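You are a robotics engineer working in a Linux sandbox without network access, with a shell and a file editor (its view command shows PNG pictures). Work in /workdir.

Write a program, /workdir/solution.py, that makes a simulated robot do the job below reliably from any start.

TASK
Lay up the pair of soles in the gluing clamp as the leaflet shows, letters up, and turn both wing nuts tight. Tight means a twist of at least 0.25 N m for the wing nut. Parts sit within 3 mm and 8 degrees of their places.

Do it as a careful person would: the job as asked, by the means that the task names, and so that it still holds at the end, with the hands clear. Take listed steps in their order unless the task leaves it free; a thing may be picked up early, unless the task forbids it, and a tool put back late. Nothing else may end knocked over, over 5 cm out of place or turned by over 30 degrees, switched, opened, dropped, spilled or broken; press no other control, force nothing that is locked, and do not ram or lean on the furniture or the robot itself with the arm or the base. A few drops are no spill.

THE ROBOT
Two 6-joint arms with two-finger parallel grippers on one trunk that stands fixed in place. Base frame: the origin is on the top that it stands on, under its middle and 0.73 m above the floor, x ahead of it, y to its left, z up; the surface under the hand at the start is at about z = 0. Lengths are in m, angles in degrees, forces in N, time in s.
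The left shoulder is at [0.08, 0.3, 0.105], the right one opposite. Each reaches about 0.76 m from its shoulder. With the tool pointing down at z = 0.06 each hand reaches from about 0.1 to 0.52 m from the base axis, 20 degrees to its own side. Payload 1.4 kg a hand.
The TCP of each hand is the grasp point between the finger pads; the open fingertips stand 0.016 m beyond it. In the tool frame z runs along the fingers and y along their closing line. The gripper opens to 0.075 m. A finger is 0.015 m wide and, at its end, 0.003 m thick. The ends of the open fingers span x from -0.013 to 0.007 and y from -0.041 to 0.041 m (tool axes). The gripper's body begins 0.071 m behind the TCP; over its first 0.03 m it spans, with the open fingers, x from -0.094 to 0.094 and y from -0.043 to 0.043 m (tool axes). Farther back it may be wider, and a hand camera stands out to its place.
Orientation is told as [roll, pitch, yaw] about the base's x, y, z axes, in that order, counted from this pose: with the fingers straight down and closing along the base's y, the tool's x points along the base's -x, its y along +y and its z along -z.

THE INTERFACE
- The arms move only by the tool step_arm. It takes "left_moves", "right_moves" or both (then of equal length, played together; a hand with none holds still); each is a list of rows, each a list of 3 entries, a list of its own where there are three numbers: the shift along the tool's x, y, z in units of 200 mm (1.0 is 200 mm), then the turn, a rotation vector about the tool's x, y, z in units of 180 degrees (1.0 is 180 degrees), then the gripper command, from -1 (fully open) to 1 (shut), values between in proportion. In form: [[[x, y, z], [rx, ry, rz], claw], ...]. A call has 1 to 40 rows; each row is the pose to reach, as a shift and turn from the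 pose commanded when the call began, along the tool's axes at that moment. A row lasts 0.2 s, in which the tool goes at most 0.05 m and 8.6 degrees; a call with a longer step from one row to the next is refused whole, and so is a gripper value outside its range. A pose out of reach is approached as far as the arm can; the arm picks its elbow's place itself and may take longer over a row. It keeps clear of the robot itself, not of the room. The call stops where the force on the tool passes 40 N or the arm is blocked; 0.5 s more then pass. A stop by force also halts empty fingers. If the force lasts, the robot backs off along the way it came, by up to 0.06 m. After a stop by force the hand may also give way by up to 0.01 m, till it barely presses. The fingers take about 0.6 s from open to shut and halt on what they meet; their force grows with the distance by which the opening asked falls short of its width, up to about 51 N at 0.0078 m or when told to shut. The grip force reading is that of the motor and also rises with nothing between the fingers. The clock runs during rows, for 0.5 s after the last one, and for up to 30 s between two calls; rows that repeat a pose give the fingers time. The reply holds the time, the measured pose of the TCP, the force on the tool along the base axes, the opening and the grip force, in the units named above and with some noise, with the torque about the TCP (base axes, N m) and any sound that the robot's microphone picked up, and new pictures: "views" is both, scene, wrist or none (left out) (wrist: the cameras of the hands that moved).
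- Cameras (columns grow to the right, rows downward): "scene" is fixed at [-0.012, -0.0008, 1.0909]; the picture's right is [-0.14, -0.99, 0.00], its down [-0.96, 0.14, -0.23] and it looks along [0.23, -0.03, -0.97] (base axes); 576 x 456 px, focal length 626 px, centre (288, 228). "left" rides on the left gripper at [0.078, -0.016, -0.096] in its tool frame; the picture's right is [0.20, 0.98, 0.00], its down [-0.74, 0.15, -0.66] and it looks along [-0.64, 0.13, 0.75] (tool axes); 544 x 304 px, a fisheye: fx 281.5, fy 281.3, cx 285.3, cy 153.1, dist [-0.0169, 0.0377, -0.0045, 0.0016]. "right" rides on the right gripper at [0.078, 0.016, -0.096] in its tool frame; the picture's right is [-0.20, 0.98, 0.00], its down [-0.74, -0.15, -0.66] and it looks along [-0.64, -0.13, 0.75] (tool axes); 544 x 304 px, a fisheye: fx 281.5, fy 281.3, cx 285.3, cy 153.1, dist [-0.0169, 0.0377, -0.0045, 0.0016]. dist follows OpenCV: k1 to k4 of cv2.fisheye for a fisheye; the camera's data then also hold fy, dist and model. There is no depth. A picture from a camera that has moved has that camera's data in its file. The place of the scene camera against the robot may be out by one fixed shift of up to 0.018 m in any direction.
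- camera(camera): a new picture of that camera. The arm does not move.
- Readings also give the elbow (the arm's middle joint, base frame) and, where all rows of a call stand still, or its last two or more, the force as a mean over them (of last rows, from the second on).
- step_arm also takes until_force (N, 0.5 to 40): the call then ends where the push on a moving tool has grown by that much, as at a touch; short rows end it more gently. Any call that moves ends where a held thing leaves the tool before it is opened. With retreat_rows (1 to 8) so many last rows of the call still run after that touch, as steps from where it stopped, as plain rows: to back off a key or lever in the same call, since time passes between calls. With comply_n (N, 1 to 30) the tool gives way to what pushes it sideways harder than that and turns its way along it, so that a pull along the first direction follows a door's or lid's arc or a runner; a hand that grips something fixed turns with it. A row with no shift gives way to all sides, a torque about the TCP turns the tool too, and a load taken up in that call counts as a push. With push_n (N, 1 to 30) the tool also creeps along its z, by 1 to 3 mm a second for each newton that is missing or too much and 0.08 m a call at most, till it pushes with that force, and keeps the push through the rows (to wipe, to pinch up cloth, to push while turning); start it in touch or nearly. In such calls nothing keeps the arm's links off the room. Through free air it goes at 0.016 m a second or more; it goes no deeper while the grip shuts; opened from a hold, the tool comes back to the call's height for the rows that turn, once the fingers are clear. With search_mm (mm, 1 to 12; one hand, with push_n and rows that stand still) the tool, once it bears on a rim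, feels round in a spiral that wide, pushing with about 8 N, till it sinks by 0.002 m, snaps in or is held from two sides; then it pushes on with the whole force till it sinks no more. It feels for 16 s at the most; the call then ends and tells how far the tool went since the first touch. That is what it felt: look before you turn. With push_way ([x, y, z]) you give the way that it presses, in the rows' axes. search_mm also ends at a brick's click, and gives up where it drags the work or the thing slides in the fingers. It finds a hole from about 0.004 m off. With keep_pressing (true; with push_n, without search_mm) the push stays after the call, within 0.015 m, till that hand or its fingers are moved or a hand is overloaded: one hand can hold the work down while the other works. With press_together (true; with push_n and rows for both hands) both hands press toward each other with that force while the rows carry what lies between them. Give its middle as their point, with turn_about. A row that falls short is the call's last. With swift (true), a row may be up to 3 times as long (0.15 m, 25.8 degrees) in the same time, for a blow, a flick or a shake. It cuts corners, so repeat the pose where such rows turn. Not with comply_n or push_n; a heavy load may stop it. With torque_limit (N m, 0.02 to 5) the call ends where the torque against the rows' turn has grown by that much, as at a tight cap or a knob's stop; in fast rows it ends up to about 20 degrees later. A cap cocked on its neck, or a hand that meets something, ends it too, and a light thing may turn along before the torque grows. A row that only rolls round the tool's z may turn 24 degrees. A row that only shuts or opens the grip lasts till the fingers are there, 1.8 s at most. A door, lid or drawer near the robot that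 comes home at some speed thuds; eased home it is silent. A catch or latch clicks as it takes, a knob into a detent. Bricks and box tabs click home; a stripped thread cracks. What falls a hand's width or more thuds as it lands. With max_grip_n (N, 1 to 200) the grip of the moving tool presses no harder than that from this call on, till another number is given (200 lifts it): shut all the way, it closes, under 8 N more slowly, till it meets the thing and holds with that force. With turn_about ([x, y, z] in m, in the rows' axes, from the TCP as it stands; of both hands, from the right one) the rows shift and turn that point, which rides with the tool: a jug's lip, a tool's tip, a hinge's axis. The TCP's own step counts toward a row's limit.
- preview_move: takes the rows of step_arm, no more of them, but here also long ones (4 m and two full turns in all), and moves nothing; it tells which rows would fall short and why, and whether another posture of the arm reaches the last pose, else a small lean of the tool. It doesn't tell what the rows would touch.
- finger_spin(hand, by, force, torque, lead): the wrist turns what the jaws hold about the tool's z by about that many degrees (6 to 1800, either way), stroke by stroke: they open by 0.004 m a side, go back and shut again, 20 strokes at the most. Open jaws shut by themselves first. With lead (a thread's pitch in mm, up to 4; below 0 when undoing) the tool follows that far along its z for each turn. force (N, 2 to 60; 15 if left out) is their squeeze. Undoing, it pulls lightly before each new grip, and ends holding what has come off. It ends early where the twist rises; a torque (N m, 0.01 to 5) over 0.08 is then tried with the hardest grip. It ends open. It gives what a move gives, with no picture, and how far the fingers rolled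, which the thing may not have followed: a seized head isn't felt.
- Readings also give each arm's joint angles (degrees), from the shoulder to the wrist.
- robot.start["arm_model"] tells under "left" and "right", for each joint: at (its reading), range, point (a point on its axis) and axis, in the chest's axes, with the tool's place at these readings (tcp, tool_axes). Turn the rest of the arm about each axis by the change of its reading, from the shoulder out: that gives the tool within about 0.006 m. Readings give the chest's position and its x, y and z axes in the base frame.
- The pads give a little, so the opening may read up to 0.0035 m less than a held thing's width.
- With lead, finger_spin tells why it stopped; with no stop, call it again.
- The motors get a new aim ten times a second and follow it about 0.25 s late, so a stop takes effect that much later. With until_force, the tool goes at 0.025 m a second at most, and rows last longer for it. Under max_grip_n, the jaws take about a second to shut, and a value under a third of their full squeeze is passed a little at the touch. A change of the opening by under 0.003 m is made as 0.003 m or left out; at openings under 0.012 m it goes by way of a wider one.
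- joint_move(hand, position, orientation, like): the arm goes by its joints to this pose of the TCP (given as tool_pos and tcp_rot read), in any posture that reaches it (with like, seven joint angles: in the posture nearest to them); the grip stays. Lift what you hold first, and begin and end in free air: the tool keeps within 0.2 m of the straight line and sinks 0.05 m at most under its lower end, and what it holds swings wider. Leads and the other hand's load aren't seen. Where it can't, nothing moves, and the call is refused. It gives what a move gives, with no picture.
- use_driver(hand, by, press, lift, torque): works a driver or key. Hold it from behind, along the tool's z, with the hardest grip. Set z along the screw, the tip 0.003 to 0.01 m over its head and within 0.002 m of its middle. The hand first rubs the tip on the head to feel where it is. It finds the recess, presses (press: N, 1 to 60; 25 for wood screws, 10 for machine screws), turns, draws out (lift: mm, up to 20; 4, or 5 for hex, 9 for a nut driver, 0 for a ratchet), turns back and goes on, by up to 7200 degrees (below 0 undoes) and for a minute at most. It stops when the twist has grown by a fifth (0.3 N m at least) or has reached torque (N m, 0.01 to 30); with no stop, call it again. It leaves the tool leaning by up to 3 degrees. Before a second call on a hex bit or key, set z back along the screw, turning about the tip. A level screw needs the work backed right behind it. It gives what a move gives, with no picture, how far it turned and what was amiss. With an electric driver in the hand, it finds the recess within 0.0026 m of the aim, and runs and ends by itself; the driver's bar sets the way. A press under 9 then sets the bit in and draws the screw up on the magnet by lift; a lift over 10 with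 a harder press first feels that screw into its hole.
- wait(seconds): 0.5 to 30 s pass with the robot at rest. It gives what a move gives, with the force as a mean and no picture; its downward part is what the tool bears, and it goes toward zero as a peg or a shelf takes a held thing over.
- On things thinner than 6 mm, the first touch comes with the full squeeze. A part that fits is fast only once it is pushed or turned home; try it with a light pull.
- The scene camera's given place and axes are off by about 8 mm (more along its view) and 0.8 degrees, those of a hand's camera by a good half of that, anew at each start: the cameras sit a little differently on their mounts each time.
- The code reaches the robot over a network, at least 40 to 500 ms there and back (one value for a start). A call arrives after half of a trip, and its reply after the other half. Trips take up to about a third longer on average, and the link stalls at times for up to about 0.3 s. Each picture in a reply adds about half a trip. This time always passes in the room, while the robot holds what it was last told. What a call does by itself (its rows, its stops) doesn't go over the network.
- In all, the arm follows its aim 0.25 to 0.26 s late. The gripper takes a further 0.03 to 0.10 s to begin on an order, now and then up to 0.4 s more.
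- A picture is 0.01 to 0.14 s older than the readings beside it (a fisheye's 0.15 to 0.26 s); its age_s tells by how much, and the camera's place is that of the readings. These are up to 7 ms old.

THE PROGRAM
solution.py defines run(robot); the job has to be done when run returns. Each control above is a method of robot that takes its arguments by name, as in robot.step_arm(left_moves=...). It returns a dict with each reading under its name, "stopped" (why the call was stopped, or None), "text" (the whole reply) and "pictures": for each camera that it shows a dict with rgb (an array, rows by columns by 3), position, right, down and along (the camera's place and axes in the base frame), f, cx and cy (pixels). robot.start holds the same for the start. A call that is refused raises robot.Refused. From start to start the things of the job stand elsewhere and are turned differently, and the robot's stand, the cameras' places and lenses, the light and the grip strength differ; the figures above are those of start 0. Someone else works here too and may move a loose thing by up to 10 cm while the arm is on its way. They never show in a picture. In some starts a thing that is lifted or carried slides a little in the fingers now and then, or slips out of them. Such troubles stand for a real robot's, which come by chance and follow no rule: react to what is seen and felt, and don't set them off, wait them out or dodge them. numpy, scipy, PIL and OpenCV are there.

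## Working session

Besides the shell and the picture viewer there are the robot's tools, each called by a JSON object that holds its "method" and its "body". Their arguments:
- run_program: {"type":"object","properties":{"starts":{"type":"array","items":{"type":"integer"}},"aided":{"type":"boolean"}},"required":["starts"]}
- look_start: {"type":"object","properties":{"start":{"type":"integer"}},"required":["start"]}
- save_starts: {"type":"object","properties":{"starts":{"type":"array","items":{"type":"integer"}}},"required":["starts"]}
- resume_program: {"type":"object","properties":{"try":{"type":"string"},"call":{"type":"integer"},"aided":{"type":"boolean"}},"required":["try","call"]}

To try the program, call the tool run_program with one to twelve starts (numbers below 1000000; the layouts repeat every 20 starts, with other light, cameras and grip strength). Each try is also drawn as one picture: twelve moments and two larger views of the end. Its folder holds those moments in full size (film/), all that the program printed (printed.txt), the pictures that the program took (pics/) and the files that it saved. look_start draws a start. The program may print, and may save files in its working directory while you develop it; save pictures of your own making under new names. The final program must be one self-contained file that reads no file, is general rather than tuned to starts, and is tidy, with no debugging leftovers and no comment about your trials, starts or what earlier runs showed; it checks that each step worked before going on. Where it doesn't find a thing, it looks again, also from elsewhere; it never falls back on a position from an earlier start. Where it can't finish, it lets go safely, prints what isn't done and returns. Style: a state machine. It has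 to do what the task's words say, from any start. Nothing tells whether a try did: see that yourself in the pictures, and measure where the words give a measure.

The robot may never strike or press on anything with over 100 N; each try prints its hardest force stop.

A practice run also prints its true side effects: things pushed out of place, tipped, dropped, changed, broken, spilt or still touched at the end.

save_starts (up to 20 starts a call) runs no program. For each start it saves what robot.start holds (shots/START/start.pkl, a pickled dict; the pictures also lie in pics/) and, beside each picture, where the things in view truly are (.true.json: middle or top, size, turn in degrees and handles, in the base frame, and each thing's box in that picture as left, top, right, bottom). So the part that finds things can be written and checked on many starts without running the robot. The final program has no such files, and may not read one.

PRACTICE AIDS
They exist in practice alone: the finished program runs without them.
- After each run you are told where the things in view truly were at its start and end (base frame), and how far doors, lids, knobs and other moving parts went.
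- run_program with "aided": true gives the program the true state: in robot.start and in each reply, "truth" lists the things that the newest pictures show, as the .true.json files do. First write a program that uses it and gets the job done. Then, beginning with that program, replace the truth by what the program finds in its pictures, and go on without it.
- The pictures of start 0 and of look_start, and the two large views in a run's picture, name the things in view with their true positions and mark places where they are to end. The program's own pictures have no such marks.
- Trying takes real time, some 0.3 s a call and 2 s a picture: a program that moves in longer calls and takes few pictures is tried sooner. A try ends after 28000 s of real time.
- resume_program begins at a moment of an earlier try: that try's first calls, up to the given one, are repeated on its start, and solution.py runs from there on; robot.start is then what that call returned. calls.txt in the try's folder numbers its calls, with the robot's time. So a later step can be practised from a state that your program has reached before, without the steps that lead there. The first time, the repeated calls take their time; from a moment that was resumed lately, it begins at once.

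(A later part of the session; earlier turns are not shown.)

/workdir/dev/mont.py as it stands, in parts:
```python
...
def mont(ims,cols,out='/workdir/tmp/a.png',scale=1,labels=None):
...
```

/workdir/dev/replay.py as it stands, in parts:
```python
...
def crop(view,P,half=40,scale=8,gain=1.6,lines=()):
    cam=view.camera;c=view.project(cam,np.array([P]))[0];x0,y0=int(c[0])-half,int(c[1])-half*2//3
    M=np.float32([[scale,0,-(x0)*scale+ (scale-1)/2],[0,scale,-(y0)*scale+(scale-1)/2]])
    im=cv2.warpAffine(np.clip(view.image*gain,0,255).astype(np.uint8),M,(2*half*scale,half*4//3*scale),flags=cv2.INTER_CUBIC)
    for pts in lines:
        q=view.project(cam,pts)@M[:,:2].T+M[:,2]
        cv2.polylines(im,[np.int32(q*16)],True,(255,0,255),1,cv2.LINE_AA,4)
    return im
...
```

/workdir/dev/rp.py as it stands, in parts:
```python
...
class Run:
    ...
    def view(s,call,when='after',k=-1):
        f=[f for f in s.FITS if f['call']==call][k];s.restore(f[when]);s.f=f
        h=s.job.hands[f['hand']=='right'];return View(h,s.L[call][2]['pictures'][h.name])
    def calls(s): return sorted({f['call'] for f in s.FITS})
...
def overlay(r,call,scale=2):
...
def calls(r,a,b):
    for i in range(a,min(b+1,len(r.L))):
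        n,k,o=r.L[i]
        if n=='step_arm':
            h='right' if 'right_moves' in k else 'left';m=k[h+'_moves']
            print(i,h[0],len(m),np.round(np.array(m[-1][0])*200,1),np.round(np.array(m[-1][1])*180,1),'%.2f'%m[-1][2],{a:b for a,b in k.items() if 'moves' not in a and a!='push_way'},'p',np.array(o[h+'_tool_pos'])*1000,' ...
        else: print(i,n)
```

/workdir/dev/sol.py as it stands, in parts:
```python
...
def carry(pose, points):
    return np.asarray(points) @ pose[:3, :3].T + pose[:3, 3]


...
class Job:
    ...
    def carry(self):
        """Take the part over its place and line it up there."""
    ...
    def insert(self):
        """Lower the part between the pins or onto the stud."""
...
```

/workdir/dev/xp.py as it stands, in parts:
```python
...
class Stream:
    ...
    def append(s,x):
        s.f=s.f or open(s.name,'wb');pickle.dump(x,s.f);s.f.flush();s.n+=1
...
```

```bash
cd /workdir && for s in 45 48; do grep -n "stroke 1[0-9]\| more" runs/023_start$s/trace.txt | cut -c1-130; done; echo; for s in 42 47; do echo == $s; tail -n 22 runs/023_start$s/trace.txt | cut -c1-200; done
```

```text
400:[578] ## stroke 10 turned -179.70 z -6.33 w 15.10 T [-0.2  -0.04  0.07] F [ 2.7  0.8 -0.1] None
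401:[583] ## stroke 11 turned -179.90 z -6.77 w 15.10 T [-0.17  0.1   0.07] F [4.2 1.4 0. ] None
404:[589] ## stroke 12 turned -83.00 z -8.24 w 15.10 T [-0.1  -0.08  0.01] F [-3.2 -1.9 -0.7] stopped in row 13 (right hand): the 
405:[590] ##  more -85.29 [-0.09 -0.23  0.13] [1.1 3.  2.5] 0.02
406:[591] ##  more -88.18 [-0.2   0.25  0.2 ] [6.  4.2 0.4] 0.02
407:[592] ##  more -91.27 [ 0.17 -0.34  0.19] [-5.2 -3.1  0.3] 0.02
408:[593] ##  more -94.66 [ 0.12 -0.34  0.14] [-3.3 -0.7 -0.8] 0.02
409:[594] ##  more -98.35 [-0.08 -0.45  0.14] [-5.6 -0.3 -0.3] 0.02
410:[595] ##  more -101.85 [ 0.04 -0.28  0.14] [-1.9  0.3 -0.2] 0.02
337:[524] ## stroke 10 turned -179.51 z -6.82 w 15.20 T [-0.13  0.05  0.07] F [2.8 2.6 0.2] None
338:[529] ## stroke 11 turned -179.51 z -6.90 w 15.20 T [-0.47  0.48  0.05] F [6.9 4.4 0.7] None
341:[535] ## stroke 12 turned -88.74 z -6.93 w 15.20 T [-0.18 -0.02 -0.07] F [-2.4 -0.6  0.1] stopped in row 13 (right hand): the 
342:[536] ##  more -90.73 [-0.14 -0.02  0.2 ] [2.8 3.4 1.8] 0.02
343:[537] ##  more -93.43 [-0.38  0.06  0.23] [3.4 4.5 2.2] 0.02
344:[538] ##  more -96.53 [-0.38 -0.03  0.23] [2.6 4.1 1.9] 0.02
345:[539] ##  more 260.47 [-0.67  0.41  0.37] [6.2 5.9 2.5] 0.02
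346:[540] ##  more 257.17 [-0.7   0.51  0.4 ] [7. 8. 1.] 0.02
347:[541] ##  more 253.77 [-0.37  0.16  0.28] [4.1 4.  2.4] 0.02

== 42
[309] leg left final grasp (6.9 -0.5 18.5 | yaw -179.6 tilt 19.8) to (253.9 -115.5 58.5 | yaw 90.4 tilt 0.1)
[309] carry -> plan
[309] leg left final grasp (6.9 -0.5 18.5 | yaw -179.6 tilt 19.8) to (253.9 -115.5 58.5 | yaw 90.4 tilt 0.1)
[309] carry -> plan
[309] leg left final grasp (6.9 -0.5 18.5 | yaw -179.6 tilt 19.8) to (253.9 -115.5 58.5 | yaw 90.4 tilt 0.1)
[309] carry -> plan
[309] leg left final grasp (6.9 -0.5 18.5 | yaw -179.6 tilt 19.8) to (253.9 -115.5 58.5 | yaw 90.4 tilt 0.1)
[309] carry -> plan
[309] leg left final grasp (6.9 -0.5 18.5 | yaw -179.6 tilt 19.8) to (253.9 -115.5 58.5 | yaw 90.4 tilt 0.1)
[309] carry -> plan
[309] leg left final grasp (6.9 -0.5 18.5 | yaw -179.6 tilt 19.8) to (253.9 -115.5 58.5 | yaw 90.4 tilt 0.1)
[309] carry -> plan
[309] leg left final grasp (6.9 -0.5 18.5 | yaw -179.6 tilt 19.8) to (253.9 -115.5 58.5 | yaw 90.4 tilt 0.1)
[309] carry -> plan
[309] leg left final grasp (6.9 -0.5 18.5 | yaw -179.6 tilt 19.8) to (253.9 -115.5 58.5 | yaw 90.4 tilt 0.1)
[309] carry -> plan
[309] plan -> give_up
[311] STOP stopped in row 8 (left hand): the force on the tool passed its limit at 47 N (the readings are from after the stop); the commanded pose is now the measured one
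[313] give_up -> finish
[316] ## Not done: heel bar, toe washer, heel washer, toe nut, heel nut
[316] finish -> None
[316] wall 806s clock 533.4 cpu 60
== 47
[330] leg left relay grasp (5.5 0.0 19.1 | yaw 0.0 tilt 20.0) to (281.0 60.0 17.2 | yaw 0.0 tilt 0.2)
[330] approach -> plan
[330] leg left relay grasp (35.0 0.0 18.0 | yaw 0.0 tilt 0.0) to (281.0 60.0 17.2 | yaw 0.0 tilt 0.2)
[330] approach -> plan
[330] leg left relay grasp (35.0 -0.0 18.0 | yaw 180.0 tilt 0.0) to (281.0 60.0 17.2 | yaw -180.0 tilt 0.2)
[330] approach -> plan
[330] leg left final grasp (2.8 -0.0 18.8 | yaw 180.0 tilt 10.0) to (242.0 -114.5 58.3 | yaw 90.1 tilt 0.1)
[330] approach -> plan
[330] leg left final grasp (5.5 -0.0 19.1 | yaw 180.0 tilt 20.0) to (242.0 -114.5 58.3 | yaw 90.1 tilt 0.1)
[330] approach -> plan
[330] leg left relay grasp (37.8 -0.0 18.8 | yaw 180.0 tilt 10.0) to (307.8 14.0 10.2 | yaw -180.0 tilt 0.2)
[330] approach -> plan
[330] leg left relay grasp (37.8 0.0 18.8 | yaw 0.0 tilt 10.0) to (281.0 60.0 17.2 | yaw 0.0 tilt 0.2)
[330] approach -> plan
[330] leg left relay grasp (-32.2 -0.0 18.8 | yaw 180.0 tilt 10.0) to (281.0 60.0 17.2 | yaw -180.0 tilt 0.2)
[330] approach -> plan
[330] plan -> give_up
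[330] give_up -> finish
[331] TEXT chest axes: [[1.0, 0.0, 0.0], [0.0, 1.0, 0.0], [0.0, 0.0, 1.0]]
[332] ## Not done: heel bar, toe washer, heel washer, toe nut, heel nut
[332] finish -> None
[332] wall 794s clock 562.6 cpu 70
```

```bash
cd /workdir && for s in 43 45 48; do echo == $s; awk '/Step: (toe|heel) nut/{p=1} p' runs/023_start$s/trace.txt | grep -v "stroke\| more\|fit bed" | cut -c1-170 | tail -n 42; done
```

```text
== 43
[471] leg right relay grasp (-2.0 10.0 6.5 | yaw 0.0 tilt 90.0) to (332.2 -186.2 18.4 | yaw 29.4 tilt 90.0)
[473]  fit nut q0.95 n66 d1.0mm 22.5deg (333.6 -185.5 17.9 | yaw 28.8 tilt 88.8)
[473] approach -> plan
[473] leg right relay grasp (-2.0 10.0 6.5 | yaw 0.0 tilt 90.0) to (332.2 -186.2 18.4 | yaw 29.4 tilt 90.0)
[475]  fit nut q0.98 n52 d0.4mm 0.5deg (333.9 -185.2 17.8 | yaw 28.5 tilt 89.2)
[477]  fit nut q0.93 n55 d0.4mm 1.4deg (334.3 -185.4 17.7 | yaw 27.7 tilt 88.0)
[482]  fit nut q0.91 n23 d1.2mm 1.3deg (334.8 -186.1 36.0 | yaw 26.2 tilt 87.8)
[482] grip width 11.6 inhand (-1.0 10.0 5.5 | yaw -0.0 tilt 90.3)
[484]  fit nut q0.96 n23 d0.3mm 0.3deg (332.1 -187.0 34.1 | yaw 28.9 tilt 89.7)
[486]  fit nut q1.00 n23 d0.1mm 0.3deg (331.7 -186.6 30.5 | yaw 29.5 tilt 90.1)
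[491] set_down -> plan
[491] leg right relay grasp (0.0 9.4 22.6 | yaw -90.0 tilt 55.0) to (337.5 -195.6 12.2 | yaw 179.4 tilt 15.0)
[493]  fit nut q0.77 n82 d2.0mm 10.3deg (330.6 -185.0 18.3 | yaw 19.5 tilt 89.8)
[493] approach -> plan
[493] leg right relay grasp (0.0 9.4 22.6 | yaw -90.0 tilt 55.0) to (337.5 -195.5 12.2 | yaw 179.3 tilt 15.1)
[495]  fit nut q0.88 n81 d0.4mm 8.5deg (330.7 -184.7 18.0 | yaw 18.1 tilt 89.5)
[495] approach -> plan
[495] leg right relay grasp (2.2 11.5 6.5 | yaw -15.0 tilt 90.0) to (332.1 -186.2 18.5 | yaw 29.3 tilt 90.0)
[497]  fit nut q0.57 n77 d4.9mm 6.8deg (335.3 -183.5 18.2 | yaw 22.0 tilt 85.9)
[497]  fit nut q0.50 n96 d5.1mm 6.4deg (335.6 -183.5 18.1 | yaw 21.4 tilt 86.5)
[499]  fit nut q0.53 n47 d0.5mm 2.7deg (335.3 -184.0 18.2 | yaw 21.1 tilt 87.0)
[499]  fit nut q0.54 n48 d0.6mm 3.5deg (335.3 -184.1 18.2 | yaw 20.7 tilt 86.9)
[504]  fit nut q0.56 n18 d1.9mm 4.0deg (335.9 -185.9 37.9 | yaw 24.9 tilt 86.6)
[504]  fit nut q0.56 n18 d1.3mm 7.1deg (334.7 -185.7 38.0 | yaw 26.6 tilt 86.6)
[504] grip width 10.9 inhand (1.0 11.1 4.8 | yaw -14.1 tilt 89.8)
[506]  fit nut q0.56 n18 d0.3mm 0.9deg (332.9 -185.9 35.0 | yaw 30.4 tilt 89.9)
[506]  fit nut q0.56 n18 d0.9mm 3.1deg (332.4 -185.8 34.5 | yaw 32.0 tilt 90.4)
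[508]  fit nut q0.56 n18 d0.3mm 0.8deg (332.3 -185.7 32.1 | yaw 30.4 tilt 90.4)
[508]  fit nut q0.61 n18 d0.9mm 2.8deg (331.8 -185.6 31.6 | yaw 31.8 tilt 90.9)
[513] set_down -> plan
[513] leg right relay grasp (0.0 9.4 22.6 | yaw -90.0 tilt 55.0) to (337.4 -195.5 12.2 | yaw 179.3 tilt 15.1)
[515]  fit nut q0.64 n76 d6.1mm 11.8deg (329.1 -191.4 18.5 | yaw 26.4 tilt 101.1)
[515]  fit nut q0.64 n75 d6.2mm 11.6deg (328.9 -191.5 18.4 | yaw 26.7 tilt 101.1)
[515] approach -> plan
[515] leg right relay grasp (0.0 11.5 16.0 | yaw 135.0 tilt 90.0) to (331.9 -186.2 18.5 | yaw 29.3 tilt 89.9)
[517]  fit nut q0.77 n71 d2.1mm 14.3deg (328.2 -193.1 18.5 | yaw 29.7 tilt 115.2)
[517] approach -> plan
[517] plan -> give_up
[517] give_up -> finish
[519] ## Not done: toe nut, heel nut
[519] finish -> None
[519] wall 1318s clock 876.7 cpu 127
== 45
[738] approach -> plan
[738] leg right relay grasp (-2.0 10.0 6.5 | yaw 0.0 tilt 90.0) to (385.9 -294.1 18.1 | yaw -30.9 tilt 89.9)
[740]  fit nut q0.89 n44 d0.1mm 1.4deg (387.0 -293.6 17.8 | yaw -30.1 tilt 89.2)
[742]  fit nut q0.88 n51 d0.2mm 1.2deg (387.1 -293.6 17.7 | yaw -30.8 tilt 88.2)
[747]  fit nut q0.62 n24 d2.7mm 2.3deg (385.1 -293.1 36.0 | yaw -33.2 tilt 87.8)
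[747]  fit nut q0.87 n23 d1.6mm 7.0deg (386.8 -294.4 35.1 | yaw -37.9 tilt 87.7)
[747] grip width 11.5 inhand (-1.8 11.2 5.1 | yaw -0.5 tilt 91.5)
[749]  fit nut q0.91 n23 d0.7mm 0.2deg (385.5 -294.6 33.3 | yaw -31.0 tilt 89.9)
[751]  fit nut q0.96 n23 d0.5mm 0.0deg (385.7 -294.7 30.5 | yaw -31.0 tilt 89.9)
[756] set_down -> plan
[756] leg right relay grasp (0.0 9.4 22.6 | yaw 90.0 tilt 55.0) to (380.5 -277.4 11.8 | yaw 179.1 tilt 15.0)
[758]  fit nut q0.94 n80 d0.9mm 14.7deg (386.6 -294.5 17.8 | yaw -32.8 tilt 89.7)
[758] approach -> plan
[758] leg right relay grasp (-2.0 10.0 6.5 | yaw 0.0 tilt 90.0) to (385.8 -294.1 18.1 | yaw -30.9 tilt 89.9)
[760]  fit nut q0.91 n43 d0.4mm 1.4deg (387.0 -294.7 17.7 | yaw -33.3 tilt 90.1)
[762]  fit nut q0.82 n51 d0.2mm 1.6deg (386.9 -294.5 17.7 | yaw -33.7 tilt 88.7)
[767]  fit nut q0.62 n24 d3.1mm 2.1deg (384.2 -294.1 36.8 | yaw -35.8 tilt 88.4)
[767]  fit nut q0.62 n24 d3.2mm 2.1deg (384.1 -294.0 36.9 | yaw -35.6 tilt 88.6)
[767] grip width 11.2 inhand (0.1 11.2 5.5 | yaw 0.3 tilt 90.2)
[769]  fit nut q0.78 n23 d1.1mm 2.2deg (385.4 -295.4 33.3 | yaw -33.5 tilt 90.1)
[771]  fit nut q0.91 n23 d0.7mm 1.2deg (386.0 -294.7 30.3 | yaw -32.4 tilt 90.0)
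[776] set_down -> plan
[776] leg right relay grasp (0.0 9.4 22.6 | yaw 90.0 tilt 55.0) to (380.5 -277.5 11.9 | yaw 179.1 tilt 15.0)
[778]  fit nut q0.91 n80 d1.2mm 14.3deg (386.8 -294.5 17.8 | yaw -32.2 tilt 89.7)
[778] approach -> plan
[778] leg right relay grasp (-2.0 10.0 6.5 | yaw 0.0 tilt 90.0) to (385.7 -294.2 18.2 | yaw -30.9 tilt 89.9)
[780]  fit nut q0.94 n49 d0.4mm 1.7deg (387.1 -294.4 17.8 | yaw -32.7 tilt 88.8)
[782]  fit nut q0.82 n51 d0.1mm 0.9deg (387.0 -294.4 17.7 | yaw -32.8 tilt 89.1)
[787]  fit nut q0.64 n25 d2.7mm 3.1deg (384.6 -293.8 36.0 | yaw -35.9 tilt 88.7)
[787]  fit nut q0.95 n22 d2.1mm 7.8deg (386.2 -295.9 34.4 | yaw -40.5 tilt 88.8)
[787] grip width 11.9 inhand (-2.4 12.6 5.1 | yaw -1.9 tilt 91.7)
[789]  fit nut q1.00 n22 d1.0mm 0.7deg (385.6 -294.8 32.7 | yaw -31.5 tilt 89.9)
[791]  fit nut q1.00 n22 d0.7mm 0.5deg (385.9 -295.0 30.7 | yaw -31.0 tilt 90.1)
[796] set_down -> plan
[796] leg right relay grasp (0.0 9.4 22.6 | yaw 90.0 tilt 55.0) to (380.4 -277.5 11.9 | yaw 179.1 tilt 15.0)
[798]  fit nut q0.88 n81 d0.4mm 14.5deg (385.7 -294.3 17.8 | yaw -32.5 tilt 89.9)
[798] approach -> plan
[798] plan -> give_up
[798] give_up -> finish
[800] ## Not done: heel nut
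[800] finish -> None
[800] wall 2782s clock 1584.2 cpu 192
== 48
[604]  fit nut q0.94 n80 d3.8mm 13.9deg (422.5 -272.5 18.0 | yaw -62.0 tilt 90.1)
[604] approach -> plan
[604] leg right relay grasp (-2.0 10.0 6.5 | yaw 0.0 tilt 90.0) to (411.7 -263.4 18.1 | yaw -0.1 tilt 90.1)
[606]  fit nut q0.91 n45 d0.7mm 2.0deg (423.1 -272.0 18.0 | yaw -60.8 tilt 89.4)
[608]  fit nut q0.73 n51 d0.1mm 0.9deg (423.0 -271.9 18.0 | yaw -61.7 tilt 89.6)
[613]  fit nut q0.78 n23 d2.5mm 3.6deg (420.6 -269.7 35.2 | yaw -65.3 tilt 89.3)
[613] grip width 11.2 inhand (-0.5 11.7 5.7 | yaw -0.2 tilt 90.8)
[615]  fit nut q0.96 n23 d0.7mm 1.6deg (413.0 -263.3 33.2 | yaw -2.3 tilt 90.6)
[617]  fit nut q0.96 n23 d0.2mm 0.3deg (412.3 -263.2 31.2 | yaw -0.6 tilt 90.1)
[622] set_down -> plan
[622] leg right relay grasp (0.0 9.4 22.6 | yaw -90.0 tilt 55.0) to (387.5 -248.1 11.9 | yaw 149.8 tilt 14.9)
[624]  fit nut q0.87 n82 d0.7mm 1.6deg (412.4 -263.3 17.9 | yaw 0.8 tilt 89.6)
[626]  fit nut q0.90 n68 d0.5mm 2.3deg (412.4 -263.0 17.7 | yaw 1.0 tilt 89.5)
[629] ## The fingers did not close well on the nut
[631] grip width 59.1 inhand False
[636]    cand nut q0.62 (422.8 -261.5 18.2 | yaw 51.9 tilt 109.3)
[636]    cand nut q0.91 (422.4 -261.6 18.1 | yaw 50.4 tilt 111.6)
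[636]    cand nut q0.60 (422.3 -257.5 18.2 | yaw 43.6 tilt 102.1)
[636] search -> plan
[636] ## No way found to carry the nut
[636] plan -> survey
[670] survey: bed (291.0 -118.6 10.2 | yaw -0.1 tilt 0.1) board (340.6 -119.4 -0.2 | yaw 0.1 tilt 0.1) 
     nut (423.9 -257.9 16.4 | yaw 51.2 tilt 108.1)
[670] survey -> plan
[670] ## No way found to carry the nut
[670] plan -> survey
[704] survey: bed (290.4 -118.6 10.3 | yaw -0.1 tilt 0.1) board (340.6 -119.1 -0.2 | yaw 0.1 tilt 0.1) 
     nut (422.9 -259.5 17.3 | yaw 51.3 tilt 106.9)
[704] survey -> plan
[704] ## No way found to carry the nut
[704] plan -> survey
[738] ## The clamp was not found; looking again
[738] survey -> survey
[772] ## The clamp was not found; looking again
[772] survey -> survey
[806] ## The clamp was not found; looking again
[806] survey -> survey
[806] survey -> give_up
[806] give_up -> finish
[808] ## Not done: heel nut
[808] finish -> None
[808] wall 2306s clock 1529.3 cpu 204
```

```bash
cd /workdir && export OMP_NUM_THREADS=1 OPENBLAS_NUM_THREADS=1 && for s in 45 46 48; do grep -n "leg.*final.*to.* 8[23]\.[0-9] |" runs/023_start$s/trace.txt | tail -n 3| cut -c1-150; done; cat > tmp/t.py <<'EOF'
import sys; sys.path.insert(0,'/workdir/dev')
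from rp import *
r=Run('023_start46')
calls(r,487,504)
print(r.L[496][2]['text'])
EOF
python3 tmp/t.py
```

```text
370:[504] leg right final grasp (-0.0 0.0 18.5 | yaw 0.0 tilt 0.0) to (328.6 -121.9 82.9 | yaw 109.0 tilt 0.2)
290:[405] leg right final grasp (0.0 -0.0 18.5 | yaw 180.0 tilt 0.0) to (275.2 -62.3 83.1 | yaw -59.5 tilt 0.2)
429:[619] leg right final grasp (-0.0 0.0 18.5 | yaw 0.0 tilt 0.0) to (192.7 -63.0 83.4 | yaw 130.7 tilt 0.3)
305:[449] leg right final grasp (-0.0 0.0 18.5 | yaw 0.0 tilt 0.0) to (333.1 -118.8 82.9 | yaw 99.7 tilt 0.1)
487 r 2 [ 0.6 -1.2  0.1] [ 0.1  0.2 -0.2] -0.60 {} p [282.2 -61.2  99.5] F [-1.3, -1.5, -0.9] T [-0.02, -0.02, 0.0] w 0.0598 0.0 
488 r 2 [ 0.4 -0.2  0.3] [ 0.   0.1 -0. ] -0.60 {} p [282.9 -61.4  98.8] F [-0.1, 0.8, 0.4] T [0.02, 0.02, -0.03] w 0.0598 0.1 
489 r 2 [0. 0. 0.] [0. 0. 0.] 1.00 {'max_grip_n': 200} p [283.1 -60.2  98.5] F [-1.9, -2.9, 0.3] T [0.28, -0.14, 0.0] w 0.0152 54.8 
490 r 26 [3.7 0.2 0.5] [  1.4   0.3 179.9] 1.00 {'torque_limit': 0.25} p [286.9 -64.6  97.4] F [4.4, 4.2, 0.7] T [-0.51, 0.24, 0.08] w 0.0152 54.5 
491 r 2 [0. 0. 0.] [0. 0. 0.] -0.60 {'max_grip_n': 200} p [285.6 -65.7  97.9] F [1.0, 0.7, 0.5] T [0.02, -0.01, 0.01] w 0.0598 0.0 
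492 r 25 [ 3.5 -0.5 -0.7] [  -1.3   -0.1 -179.9] -0.60 {} p [283.  -63.5  98.7] F [0.6, 0.5, -1.2] T [0.04, 0.0, -0.01] w 0.0598 0.1 
493 r 2 [-0.3 -0.3  0.1] [ 0.1  0.  -0. ] -0.60 {} p [283.1 -63.4  98.7] F [0.8, 0.7, -0.9] T [0.03, -0.02, 0.01] w 0.0598 0.1 
494 camera
495 r 2 [0. 0. 0.] [0. 0. 0.] 1.00 {'max_grip_n': 200} p [283.9 -62.2  99.1] F [2.3, 2.6, 1.2] T [-0.23, 0.29, -0.05] w 0.0152 55.1 
496 r 26 [-0.2  0.3 -0.1] [  0.4  -0.6 180. ] 1.00 {'torque_limit': 0.25} p [284.3 -63.3  97.6] F [-3.2, -3.0, -0.2] T [0.18, -0.38, -0.12] w 0.0152 54.9 stopped in row 13 (right hand): the torque grew by the amount asked; the commanded pose is now the measured one
497 r 2 [ 0.1 -0.  -0. ] [0. 0. 4.] 1.00 {} p [284.5 -63.5  97.7] F [-1.1, 0.2, 0.1] T [0.3, -0.48, 0.19] w 0.0152 54.9 
498 r 2 [ 0.  -0.2 -0.1] [0.  0.1 2.7] 1.00 {} p [284.8 -63.5  97.6] F [-0.2, 1.9, 1.3] T [0.23, -0.39, 0.17] w 0.0152 54.7 
499 r 2 [-0.1 -0.1  0.1] [ 0.1 -0.   3.1] 1.00 {} p [284.7 -63.5  97.6] F [0.6, 3.1, 0.9] T [0.22, -0.37, 0.18] w 0.0152 54.8 
500 r 2 [ 0.1  0.  -0. ] [0.  0.1 3.2] 1.00 {} p [284.7 -63.7  97.8] F [-3.0, 0.3, -0.5] T [0.11, -0.41, 0.31] w 0.0152 55.3 
501 r 2 [ 0.1 -0.1 -0.2] [0.1 0.1 3.4] 1.00 {} p [284.6 -63.4  97.7] F [3.0, 3.0, 0.6] T [-0.05, 0.03, 0.28] w 0.0152 54.8 
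502 r 2 [0.  0.2 0.1] [-0.  -0.1  3.5] 1.00 {} p [284.8 -63.4  97.5] F [0.8, 4.8, 1.4] T [-0.3, -0.15, 0.27] w 0.0152 54.7 
503 r 2 [0. 0. 0.] [0. 0. 0.] -0.60 {'max_grip_n': 200} p [284.4 -62.9  97.4] F [-0.2, 0.1, 0.1] T [-0.05, 0.01, 0.01] w 0.0598 0.1 
504 r 5 [ -0.4   0.3 -29.9] [-0.1 -0.1 -0.2] -0.60 {} p [283.3 -63.4 128.1] F [-1.2, -1.1, -1.1] T [0.03, -0.01, 0.04] w 0.0598 0.0 
clock: 1056.4
left_tool_pos: [0.2745, 0.4765, 0.1429]
left_tcp_rot: [2.4, -2.3, -3.3]
left_contact_force: [-0.5, -1.0, -0.7]
left_torque: [0.0, -0.02, -0.01]
left_width: 0.0248
left_grip_force: 0.0
left_joint angles: [-33.7, 5.7, 0.0, 94.2, 76.8, 90.5, -37.0]
left_elbow: [0.098, 0.326, 0.368]
right_tool_pos: [0.2843, -0.0633, 0.0976]
right_tcp_rot: [-0.2, -1.8, 36.4]
right_contact_force: [-3.2, -3.0, -0.2]
right_torque: [0.18, -0.38, -0.12]
right_width: 0.0152
right_grip_force: 54.9
right_joint angles: [45.6, 20.1, 0.0, 86.8, 71.4, 90.5, 9.2]
right_elbow: [0.1371, -0.221, 0.3531]
right joints allow a turn about the tool's z of: [110.0, -130.0]
chest position: [-0.0, -0.0, 0.105]
chest axes: [[1.0, 0.0, 0.0], [0.0, 1.0, 0.0], [0.0, 0.0, 1.0]]
stopped in row 13 (right hand): the torque grew by the amount asked; the commanded pose is now the measured one
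```

```bash
cd /workdir && for s in 42 47; do echo == $s;  awk '/Step: heel bar/{p=1} p' runs/023_start$s/trace.txt | cut -c1-170 | head -n 22; done; echo == 48;  awk '/^\[28[0-9]\]/{p=1} p' runs/023_start48/trace.txt | cut -c1-170 | head -n 12; echo == 45; awk '/^\[33[5-9]\]/{p=1} p' runs/023_start45/trace.txt | grep -v "fit bed" | cut -c1-170 | head -n 36
```

```text
== 42
[299] ## Step: heel bar
[299] leg left final grasp (5.5 -0.0 19.1 | yaw 180.0 tilt 20.0) to (254.4 -115.8 58.5 | yaw 90.3 tilt 0.1)
[302]  fit bed q0.71 n539 d2.7mm 0.1deg
[302]  fit bar q1.00 n70 d5.2mm 0.4deg (480.8 -9.1 9.2 | yaw 90.5 tilt 0.2)
[304]  fit bed q0.70 n518 d2.0mm 0.3deg
[304]  fit bar q0.69 n99 d1.0mm 0.1deg (480.4 -9.6 9.2 | yaw 90.6 tilt 0.2)
[304]  fit bar q0.69 n99 d1.0mm 0.1deg (480.4 -9.6 9.2 | yaw 90.6 tilt 0.2)
[309]  fit bar q0.85 n61 d0.5mm 0.1deg (403.2 43.5 573.4 | yaw 50.6 tilt 97.7)
[309] grip width 19.6 inhand (6.9 -0.5 18.5 | yaw -179.6 tilt 19.8)
[309] carry -> plan
[309] leg left final grasp (6.9 -0.5 18.5 | yaw -179.6 tilt 19.8) to (253.9 -115.5 58.5 | yaw 90.4 tilt 0.1)
[309] carry -> plan
[309] leg left final grasp (6.9 -0.5 18.5 | yaw -179.6 tilt 19.8) to (253.9 -115.5 58.5 | yaw 90.4 tilt 0.1)
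[309] carry -> plan
[309] leg left final grasp (6.9 -0.5 18.5 | yaw -179.6 tilt 19.8) to (253.9 -115.5 58.5 | yaw 90.4 tilt 0.1)
[309] carry -> plan
[309] leg left final grasp (6.9 -0.5 18.5 | yaw -179.6 tilt 19.8) to (253.9 -115.5 58.5 | yaw 90.4 tilt 0.1)
[309] carry -> plan
[309] leg left final grasp (6.9 -0.5 18.5 | yaw -179.6 tilt 19.8) to (253.9 -115.5 58.5 | yaw 90.4 tilt 0.1)
[309] carry -> plan
[309] leg left final grasp (6.9 -0.5 18.5 | yaw -179.6 tilt 19.8) to (253.9 -115.5 58.5 | yaw 90.4 tilt 0.1)
[309] carry -> plan
== 47
[320] ## Step: heel bar
[320] leg left final grasp (5.5 -0.0 19.1 | yaw 180.0 tilt 20.0) to (242.2 -114.4 58.3 | yaw 90.1 tilt 0.1)
[323]  fit bed q0.75 n542 d1.6mm 0.2deg
[323]  fit bar q1.00 n70 d4.6mm 0.4deg (470.1 -9.6 9.1 | yaw 89.9 tilt 0.3)
[325]  fit bed q0.73 n505 d0.3mm 0.2deg
[325]  fit bar q0.17 n70 d0.0mm 0.0deg (470.0 -9.3 9.1 | yaw 90.0 tilt 0.4)
[325]  fit bar q0.19 n70 d0.0mm 0.0deg (470.0 -9.3 9.1 | yaw 90.0 tilt 0.4)
[325] grip width 30.2 inhand False
[328]  fit bed q0.79 n129 d1.2mm 0.2deg
[330]  fit bed q0.00 n0 d0.0mm 0.0deg
[330]    cand bar q0.58 (469.3 69.8 9.5 | yaw -92.1 tilt 0.0)
[330]    cand bar q0.89 (469.9 85.6 9.5 | yaw 87.9 tilt 0.0)
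[330] search -> plan
[330] leg left final grasp (2.8 -0.0 18.8 | yaw 180.0 tilt 10.0) to (242.0 -114.5 58.3 | yaw 90.1 tilt 0.1)
[330] approach -> plan
[330] leg left final grasp (5.5 -0.0 19.1 | yaw 180.0 tilt 20.0) to (242.0 -114.5 58.3 | yaw 90.1 tilt 0.1)
[330] approach -> plan
[330] leg left final grasp (8.0 -0.0 18.9 | yaw 180.0 tilt 30.0) to (242.0 -114.5 58.3 | yaw 90.1 tilt 0.1)
[330] approach -> plan
[330] leg left final grasp (-2.8 0.0 18.8 | yaw 0.0 tilt 10.0) to (242.0 -114.5 58.3 | yaw -89.9 tilt 0.1)
[330] approach -> plan
[330] leg left final grasp (2.8 -0.0 18.8 | yaw 180.0 tilt 10.0) to (242.0 -114.5 58.3 | yaw 90.1 tilt 0.1)
== 48
[280] STOP stopped in row 4 (right hand): it sank and bears again, or is held from two sides; the commanded pose is now the measured one
[283]  fit bed q0.78 n260 d1.4mm 0.2deg
[283]  fit bar q0.65 n51 d0.3mm 0.6deg seat(-3.0 -0.8 0.0 | yaw -0.0 tilt 0.7)
[283]  fit bar q0.65 n51 d0.3mm 0.7deg seat(-3.0 -0.8 0.2 | yaw -0.0 tilt 0.5)
[285] insert -> check_bar
[287]  fit bed q0.72 n257 d1.1mm 0.2deg
[287]  fit bar q0.80 n122 d0.7mm 0.1deg seat(-0.6 -0.1 -0.0 | yaw -0.1 tilt 0.0)
[287]  fit bar q0.58 n157 d1.6mm 0.2deg seat(-0.5 1.5 2.9 | yaw -0.2 tilt 0.0)
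[287]  fit bar q0.46 n156 d1.1mm 0.0deg seat(-0.5 0.9 1.5 | yaw -0.0 tilt 9.0)
[287]  fit bar q0.52 n161 d1.6mm 0.2deg seat(-0.6 -1.3 1.6 | yaw 0.1 tilt 9.0)
[287] check_bar -> choose
[287] t=472 wall 728
== 45
[339]  fit bar q0.52 n60 d1.3mm 0.1deg (472.5 -20.6 25.8 | yaw 89.2 tilt 0.7)
[339]  fit bar q0.52 n62 d3.2mm 2.2deg (471.9 -16.7 27.1 | yaw 88.3 tilt 2.6)
[339] grip width 19.4 inhand (-5.0 -0.6 20.0 | yaw -0.0 tilt 20.0)
[341]  fit bar q0.79 n58 d0.3mm 0.3deg seat(-2.3 1.1 40.0 | yaw -0.2 tilt 1.1)
[343]  fit bar q0.83 n60 d0.0mm 0.0deg seat(-0.7 -0.3 37.6 | yaw 0.1 tilt 0.3)
[352]  fit bar q0.67 n52 d0.2mm 0.1deg seat(-1.1 -0.1 7.1 | yaw -0.3 tilt 0.2)
[352]  fit bar q0.68 n50 d0.4mm 0.3deg seat(-1.3 -0.2 6.9 | yaw -0.2 tilt 0.2)
[352] ## The bar did not go down into its place
[353] insert -> plan
[353] leg right final grasp (-4.9 -0.9 20.1 | yaw 0.4 tilt 19.9) to (329.8 -122.4 58.3 | yaw 89.0 tilt 0.1)
[355]  fit bar q0.86 n58 d0.2mm 0.1deg seat(1.0 -2.1 40.1 | yaw 0.0 tilt 0.3)
[357]  fit bar q0.85 n60 d0.1mm 0.0deg seat(1.1 -0.8 38.2 | yaw 0.0 tilt 0.4)
[364]  fit bar q0.86 n63 d0.3mm 2.0deg seat(1.2 -0.6 30.6 | yaw 0.3 tilt 1.2)
[364] ## The bar did not go down into its place
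[365] insert -> plan
[365] leg right final grasp (-5.6 -0.6 20.1 | yaw -0.1 tilt 22.0) to (329.7 -122.5 58.2 | yaw 89.0 tilt 0.1)
[367]  fit bar q0.83 n60 d0.1mm 0.3deg seat(-2.3 1.0 31.4 | yaw 0.6 tilt 2.3)
[369]  fit bar q0.82 n66 d0.5mm 0.4deg seat(-1.9 0.5 35.9 | yaw 0.2 tilt 0.8)
[378]  fit bar q0.65 n52 d0.1mm 0.2deg seat(-1.0 -0.2 6.9 | yaw -0.5 tilt 0.3)
[378]  fit bar q0.59 n51 d0.4mm 0.3deg seat(-1.2 -0.2 6.7 | yaw -0.5 tilt 0.5)
[378] ## The bar did not go down into its place
[379] insert -> plan
[379] leg right final grasp (-5.4 -0.9 19.8 | yaw 0.1 tilt 22.5) to (329.5 -122.6 58.2 | yaw 88.9 tilt 0.1)
[381]  fit bar q0.82 n61 d0.2mm 0.2deg seat(0.6 -1.1 41.1 | yaw 0.0 tilt 0.2)
[383]  fit bar q0.89 n63 d0.1mm 0.1deg seat(0.1 0.3 38.3 | yaw 0.0 tilt 0.1)
[390]  fit bar q0.79 n67 d0.1mm 1.2deg seat(1.6 -0.4 31.0 | yaw 0.6 tilt 0.9)
[390] ## The bar did not go down into its place
[391] insert -> plan
[391] leg right final grasp (-5.8 -0.8 19.5 | yaw -0.2 tilt 23.9) to (329.4 -122.7 58.2 | yaw 88.9 tilt 0.1)
[393]  fit bar q0.78 n68 d0.3mm 0.2deg seat(-6.6 4.7 31.5 | yaw 0.6 tilt 2.7)
[395]  fit bar q0.85 n66 d0.2mm 0.1deg seat(-4.1 1.7 33.9 | yaw -0.1 tilt 1.5)
[405]  fit bar q0.79 n56 d0.3mm 0.5deg seat(0.5 -0.7 -0.5 | yaw 0.0 tilt 0.3)
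[407] insert -> check_bar
[409]  fit bar q0.82 n130 d0.5mm 0.2deg seat(0.0 0.5 -0.0 | yaw 0.3 tilt 0.0)
[409]  fit bar q0.53 n165 d2.8mm 0.2deg seat(-0.1 2.8 2.8 | yaw 0.3 tilt 0.0)
[409]  fit bar q0.49 n165 d1.5mm 0.1deg seat(-0.3 1.3 1.4 | yaw -0.0 tilt 9.0)
```

```bash
cd /workdir && export OMP_NUM_THREADS=1 OPENBLAS_NUM_THREADS=1 && cat > tmp/t.py <<'EOF'
import sys; sys.path.insert(0,'/workdir/dev')
from rp import *
r=Run('023_start45')
calls(r,344,365)
for i in (361,362): print(r.L[i][2]['text'].split('\n')[-2:])
calls(r,396,406)
EOF
python3 tmp/t.py | cut -c1-230; grep -h "STOP" runs/023*/trace.txt | cut -c1-150
```

```text
344 r 2 [ 1.4 -0.1  3.8] [ 0.  -0.1  0.1] 1.00 {} p [ 332.4 -120.2  114.6] F [-0.1, -0.1, -1.2] T [-0.03, 0.0, 0.01] w 0.0194 51.0 
345 r 2 [ 0.7 -0.1  2.5] [-0.  -0.1  0.1] 1.00 {} p [ 332.2 -119.8  111.5] F [0.4, 0.7, -0.9] T [-0.01, 0.02, 0.04] w 0.0194 51.5 
346 r 2 [ 0.8 -0.1  2.6] [-0. -0.  0.] 1.00 {} p [ 332.4 -120.4  109.6] F [-1.2, -0.7, -1.5] T [-0.04, 0.02, 0.03] w 0.0194 50.8 
347 r 3 [ 0.7 -0.1  2.9] [-0.  -0.1  0. ] 1.00 {} p [ 332.6 -120.9  105.3] F [1.6, 1.4, -0.8] T [-0.09, 0.02, 0.0] w 0.0194 51.0 
348 r 2 [ 0.4 -0.   2.6] [ 0.   0.  -0.1] 1.00 {} p [ 332.6 -120.5  102.5] F [1.4, 0.9, -1.5] T [-0.1, 0.02, 0.02] w 0.0194 51.2 
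349 r 4 [ 2.6 -0.1  8. ] [ 0.   0.  -0.1] 1.00 {} p [ 332.3 -119.9   94.6] F [-3.7, -2.1, -3.0] T [0.04, -0.05, 0.03] w 0.0194 51.1 
350 r 4 [ 2.6 -0.2  7.5] [ 0.1  0.  -0.1] 1.00 {} p [ 332.2 -120.1   87.5] F [0.4, 0.7, 0.2] T [-0.11, 0.01, -0.01] w 0.0194 50.5 
351 r 4 [ 2.6 -0.2  7.7] [ 0.1  0.  -0.1] 1.00 {} p [ 331.5 -119.    85.8] F [0.8, -1.4, 16.9] T [-0.02, 0.12, 0.02] w 0.0194 50.9 
352 camera
353 r 7 [-10.2   0.3 -26.5] [-0. -0.  0.] 1.00 {} p [ 331.8 -119.1  105.3] F [-1.0, -0.8, -4.7] T [0.08, -0.01, 0.03] w 0.0194 50.7 
354 r 5 [ -6.2   0.1 -13. ] [-0.1 -0.1 -0.2] 1.00 {} p [ 333.7 -117.2  120.7] F [0.9, 0.1, -3.6] T [0.04, -0.01, 0.0] w 0.0194 51.1 
355 camera
356 r 2 [1.4 0.6 2. ] [ 0.1 -0.2 -0. ] 1.00 {} p [ 332.5 -117.8  118.7] F [2.1, 1.1, -1.1] T [-0.02, -0.03, 0.01] w 0.0194 50.5 
357 camera
358 r 2 [2.2 0.1 3.5] [-0.   0.1  0.1] 1.00 {} p [ 332.4 -118.3  114.2] F [2.9, 2.4, -1.4] T [-0.03, 0.03, 0.03] w 0.0194 50.9 
359 r 2 [1.  0.1 2.2] [-0.1  0.1  0. ] 1.00 {} p [ 332.1 -118.5  112.2] F [2.0, 0.8, -1.0] T [-0.02, 0.03, -0.03] w 0.0194 51.0 
360 r 2 [ 1.2 -0.   2.7] [-0.1  0.1  0. ] 1.00 {} p [ 332.  -119.2  111.6] F [1.5, 0.9, 6.1] T [-0.13, 0.05, -0.02] w 0.0194 51.0 
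361 r 3 [ 1.2 -0.   3.5] [-0.1  0.1 -0. ] 1.00 {} p [ 331.4 -118.   110.8] F [-4.2, -2.8, 7.1] T [-0.04, -0.06, -0.04] w 0.0194 50.6 
362 r 4 [0. 0. 0.] [0. 0. 0.] 1.00 {'push_n': 8, 'search_mm': 4} p [ 331.6 -118.   111. ] F [-0.1, -1.7, 6.0] T [0.01, -0.03, 0.03] w 0.0194 51.3 
363 r 4 [ 3.8 -0.5  7.1] [-0.2  1.1 -0.4] 1.00 {} p [ 331.5 -117.8  108.8] F [-1.5, -2.4, 22.9] T [-0.1, 0.17, 0.02] w 0.0198 50.4 
364 camera
365 r 2 [-2.   0.1 -4.3] [ 0.  -0.2 -0. ] 1.00 {} p [ 331.8 -117.4  109.7] F [-2.5, -3.3, 13.5] T [0.02, 0.15, 0.01] w 0.0194 51.2 
['chest position: [-0.0002, -0.0001, 0.105]', 'chest axes: [[1.0, 0.0, 0.0001], [0.0, 1.0, 0.0], [-0.0001, 0.0, 1.0]]']
['chest position: [-0.0002, -0.0001, 0.105]', 'chest axes: [[1.0, 0.0, 0.0001], [0.0, 1.0, 0.0], [-0.0001, 0.0, 1.0]]']
396 r 2 [-2.  -0.9  1.8] [ 0.4 -1.  -0.3] 1.00 {} p [ 332.8 -121.3  114.3] F [-0.1, -0.4, -1.3] T [-0.05, 0.0, -0.02] w 0.0194 51.2 
397 r 2 [0.9 0.2 2.3] [-0.  -0.2 -0. ] 1.00 {} p [ 332.6 -121.1  111.9] F [-2.0, 0.0, -3.8] T [0.0, 0.01, 0.01] w 0.0194 51.4 
398 r 2 [1.1 0.1 2.7] [ 0. -0. -0.] 1.00 {} p [ 331.8 -121.2  109. ] F [-0.9, -0.7, -1.9] T [-0.06, 0.0, -0.01] w 0.0194 50.3 
399 r 2 [ 1.  -0.1  2.7] [ 0.1 -0.  -0. ] 1.00 {} p [ 331.8 -120.7  106.2] F [0.9, -0.6, -1.5] T [-0.01, 0.03, 0.01] w 0.0194 50.7 
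400 r 2 [ 1.2 -0.1  2.6] [ 0.1 -0.  -0. ] 1.00 {} p [ 332.3 -120.9  103. ] F [1.1, 0.9, -1.8] T [-0.01, 0.01, 0.0] w 0.0194 51.3 
401 r 4 [ 3.4 -0.   7.5] [ 0.  0. -0.] 1.00 {} p [ 331.9 -121.4   95.4] F [-0.3, -0.4, -2.0] T [-0.04, 0.0, -0.01] w 0.0194 50.6 
402 r 4 [ 3.2 -0.2  7.6] [ 0.  0. -0.] 1.00 {} p [ 331.8 -120.9   86.8] F [-2.4, -1.8, -2.6] T [-0.01, 0.04, 0.01] w 0.0194 51.3 
403 r 4 [ 3.3 -0.2  7.4] [ 0.   0.  -0.1] 1.00 {} p [ 332.  -119.7   81.6] F [0.7, -2.2, 6.5] T [0.13, 0.09, 0.09] w 0.0194 50.8 
404 r 39 [ 1.3 -0.2  1.6] [-0.   0.1 -0.1] 1.00 {} p [ 332.5 -119.3   79.2] F [-2.4, -0.8, 1.3] T [0.09, -0.08, -0.1] w 0.0194 50.5 
405 camera
406 r 2 [0. 0. 0.] [0. 0. 0.] 0.25 {'max_grip_n': 200} p [ 332.4 -119.3   79.5] F [-0.3, -0.1, -0.4] T [-0.02, 0.0, 0.0] w 0.0277 0.0 
[292] STOP stopped in row 4 (right hand): it sank and bears again, or is held from two sides; the commanded pose is now the measured one
[311] STOP stopped in row 8 (left hand): the force on the tool passed its limit at 47 N (the readings are from after the stop); the commanded pose is 
[70] STOP stopped in row 5 (right hand): the held thing left the tool; the commanded pose is now the measured one
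[480] STOP stopped in row 4 (left hand): it sank and bears again, or is held from two sides; the commanded pose is now the measured one
[589] STOP stopped in row 13 (right hand): the torque grew by the amount asked; the commanded pose is now the measured one
[288] STOP stopped in row 4 (right hand): it sank and bears again, or is held from two sides; the commanded pose is now the measured one
[496] STOP stopped in row 13 (right hand): the torque grew by the amount asked; the commanded pose is now the measured one
[705] STOP stopped in row 12 (right hand): the torque grew by the amount asked; the commanded pose is now the measured one
[280] STOP stopped in row 4 (right hand): it sank and bears again, or is held from two sides; the commanded pose is now the measured one
[535] STOP stopped in row 13 (right hand): the torque grew by the amount asked; the commanded pose is now the measured one
```

```bash
cd /workdir && export OMP_NUM_THREADS=1 OPENBLAS_NUM_THREADS=1 && cat > tmp/t.py <<'EOF'
import sys; sys.path.insert(0,'/workdir/dev')
from rp import *
r=Run('023_start45')
for i in range(len(r.L)):
    n,k,o=r.L[i]
    if 'search_mm' in k: print(i,o['clock']-r.L[i-1][2]['clock'],[x for x in o if x not in r.L[i-1][2]],[l for l in o['text'].split('\n') if not l.startswith(('left','right_','chest','clock'))])
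ims=[overlay(r,c,1.2) for c in (343,352,378,405)]
mont(ims,2)
EOF
python3 tmp/t.py | cut -c1-400
```

```text
362 16.899999999999977 ['left_mean force', 'right_mean force', 'the right tool went since the first touch'] ["right joints allow a turn about the tool's z of: [180.0, -60.0]", 'the right tool went since the first touch: [0.0003, -0.0001, 0.0]']
388 16.899999999999977 ['left_mean force', 'right_mean force', 'the right tool went since the first touch'] ["right joints allow a turn about the tool's z of: [190.0, -60.0]", 'the right tool went since the first touch: [0.0006, -0.0003, -0.0001]']
480 2.8999999999999773 ['left_mean force', 'right_mean force', 'the left tool went since the first touch', 'stopped in row 4 (left hand)'] ['the left tool went since the first touch: [0.0009, 0.0009, -0.0202]', 'stopped in row 4 (left hand): it sank and bears again, or is held from two sides; the commanded pose is now the measured one']
522 17.0 ['left_mean force', 'right_mean force', 'the right tool went since the first touch'] ["right joints allow a turn about the tool's z of: [190.0, -50.0]", 'the right tool went since the first touch: [0.002, -0.0006, -0.0067]']
```

View /workdir/tmp/a.png

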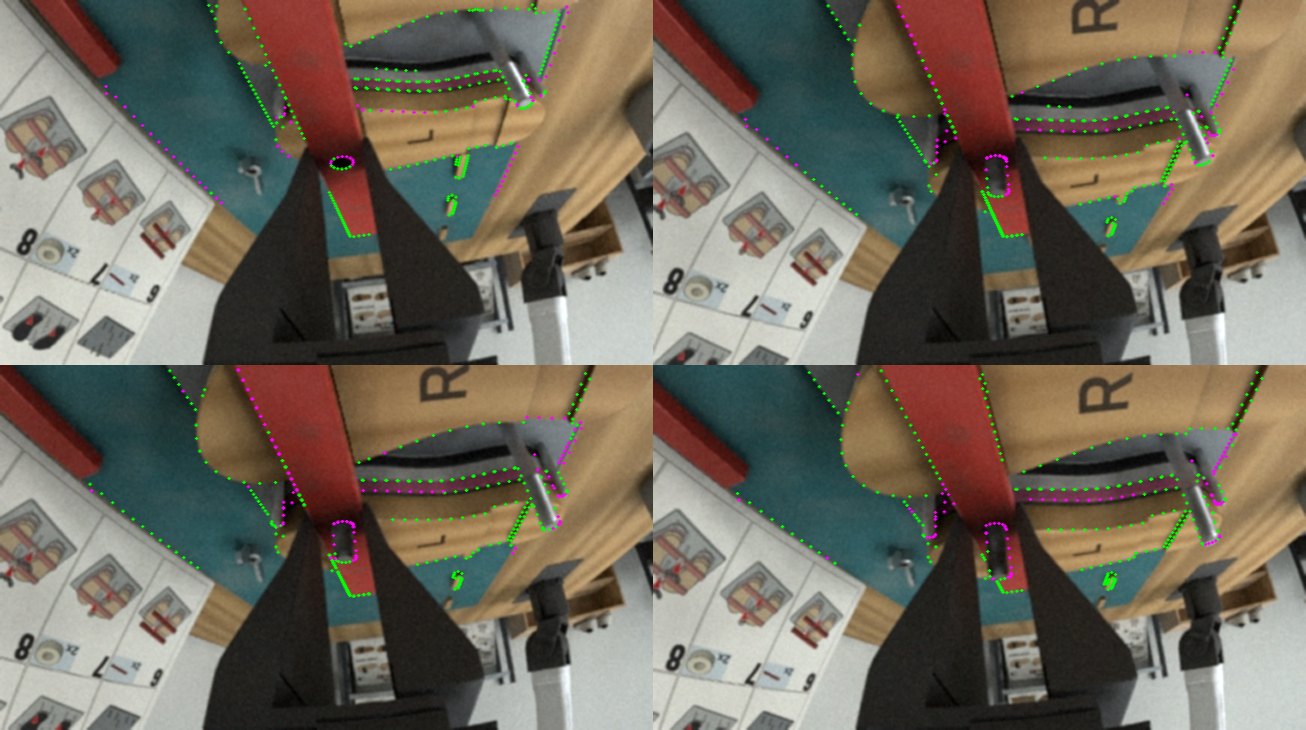

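```bash
cd /workdir && export OMP_NUM_THREADS=1 OPENBLAS_NUM_THREADS=1 && grep -B2 "did not go" runs/023_start46/trace.txt | cut -c1-120; cat > tmp/t.py <<'EOF'
import sys; sys.path.insert(0,'/workdir/dev')
from rp import *
ims=[];lab=[]
for name,cs in (('023_start46',(443,494,505,703,714)),('023_start45',(587,598)),('023_start48',(533,544))):
    r=Run(name)
    for c in cs:
        c=min(r.calls(),key=lambda x:abs(x-c));v=r.view(c)
        P=carry(v.hand.pose,(0,0,.012))
        ims.append(crop(v,P,half=75,scale=3,gain=2.0));lab.append('%s %d'%(name[-2:],c))
mont(ims,3,labels=lab)
EOF
python3 tmp/t.py | cut -c1-400
```

```text
[278]  fit bar q0.65 n48 d0.2mm 0.2deg seat(-0.6 -0.6 7.0 | yaw 0.2 tilt 0.7)
[278]  fit bar q0.65 n48 d0.3mm 0.3deg seat(-0.6 -0.6 7.1 | yaw 0.2 tilt 0.6)
[278] ## The bar did not go down into its place
--
[318]  fit bar q0.56 n50 d0.3mm 0.9deg seat(-0.3 -0.2 6.8 | yaw 179.8 tilt 0.7)
[318]  fit bar q0.57 n49 d0.3mm 1.0deg seat(-0.3 -0.2 6.8 | yaw 179.8 tilt 0.6)
[318] ## The bar did not go down into its place
```

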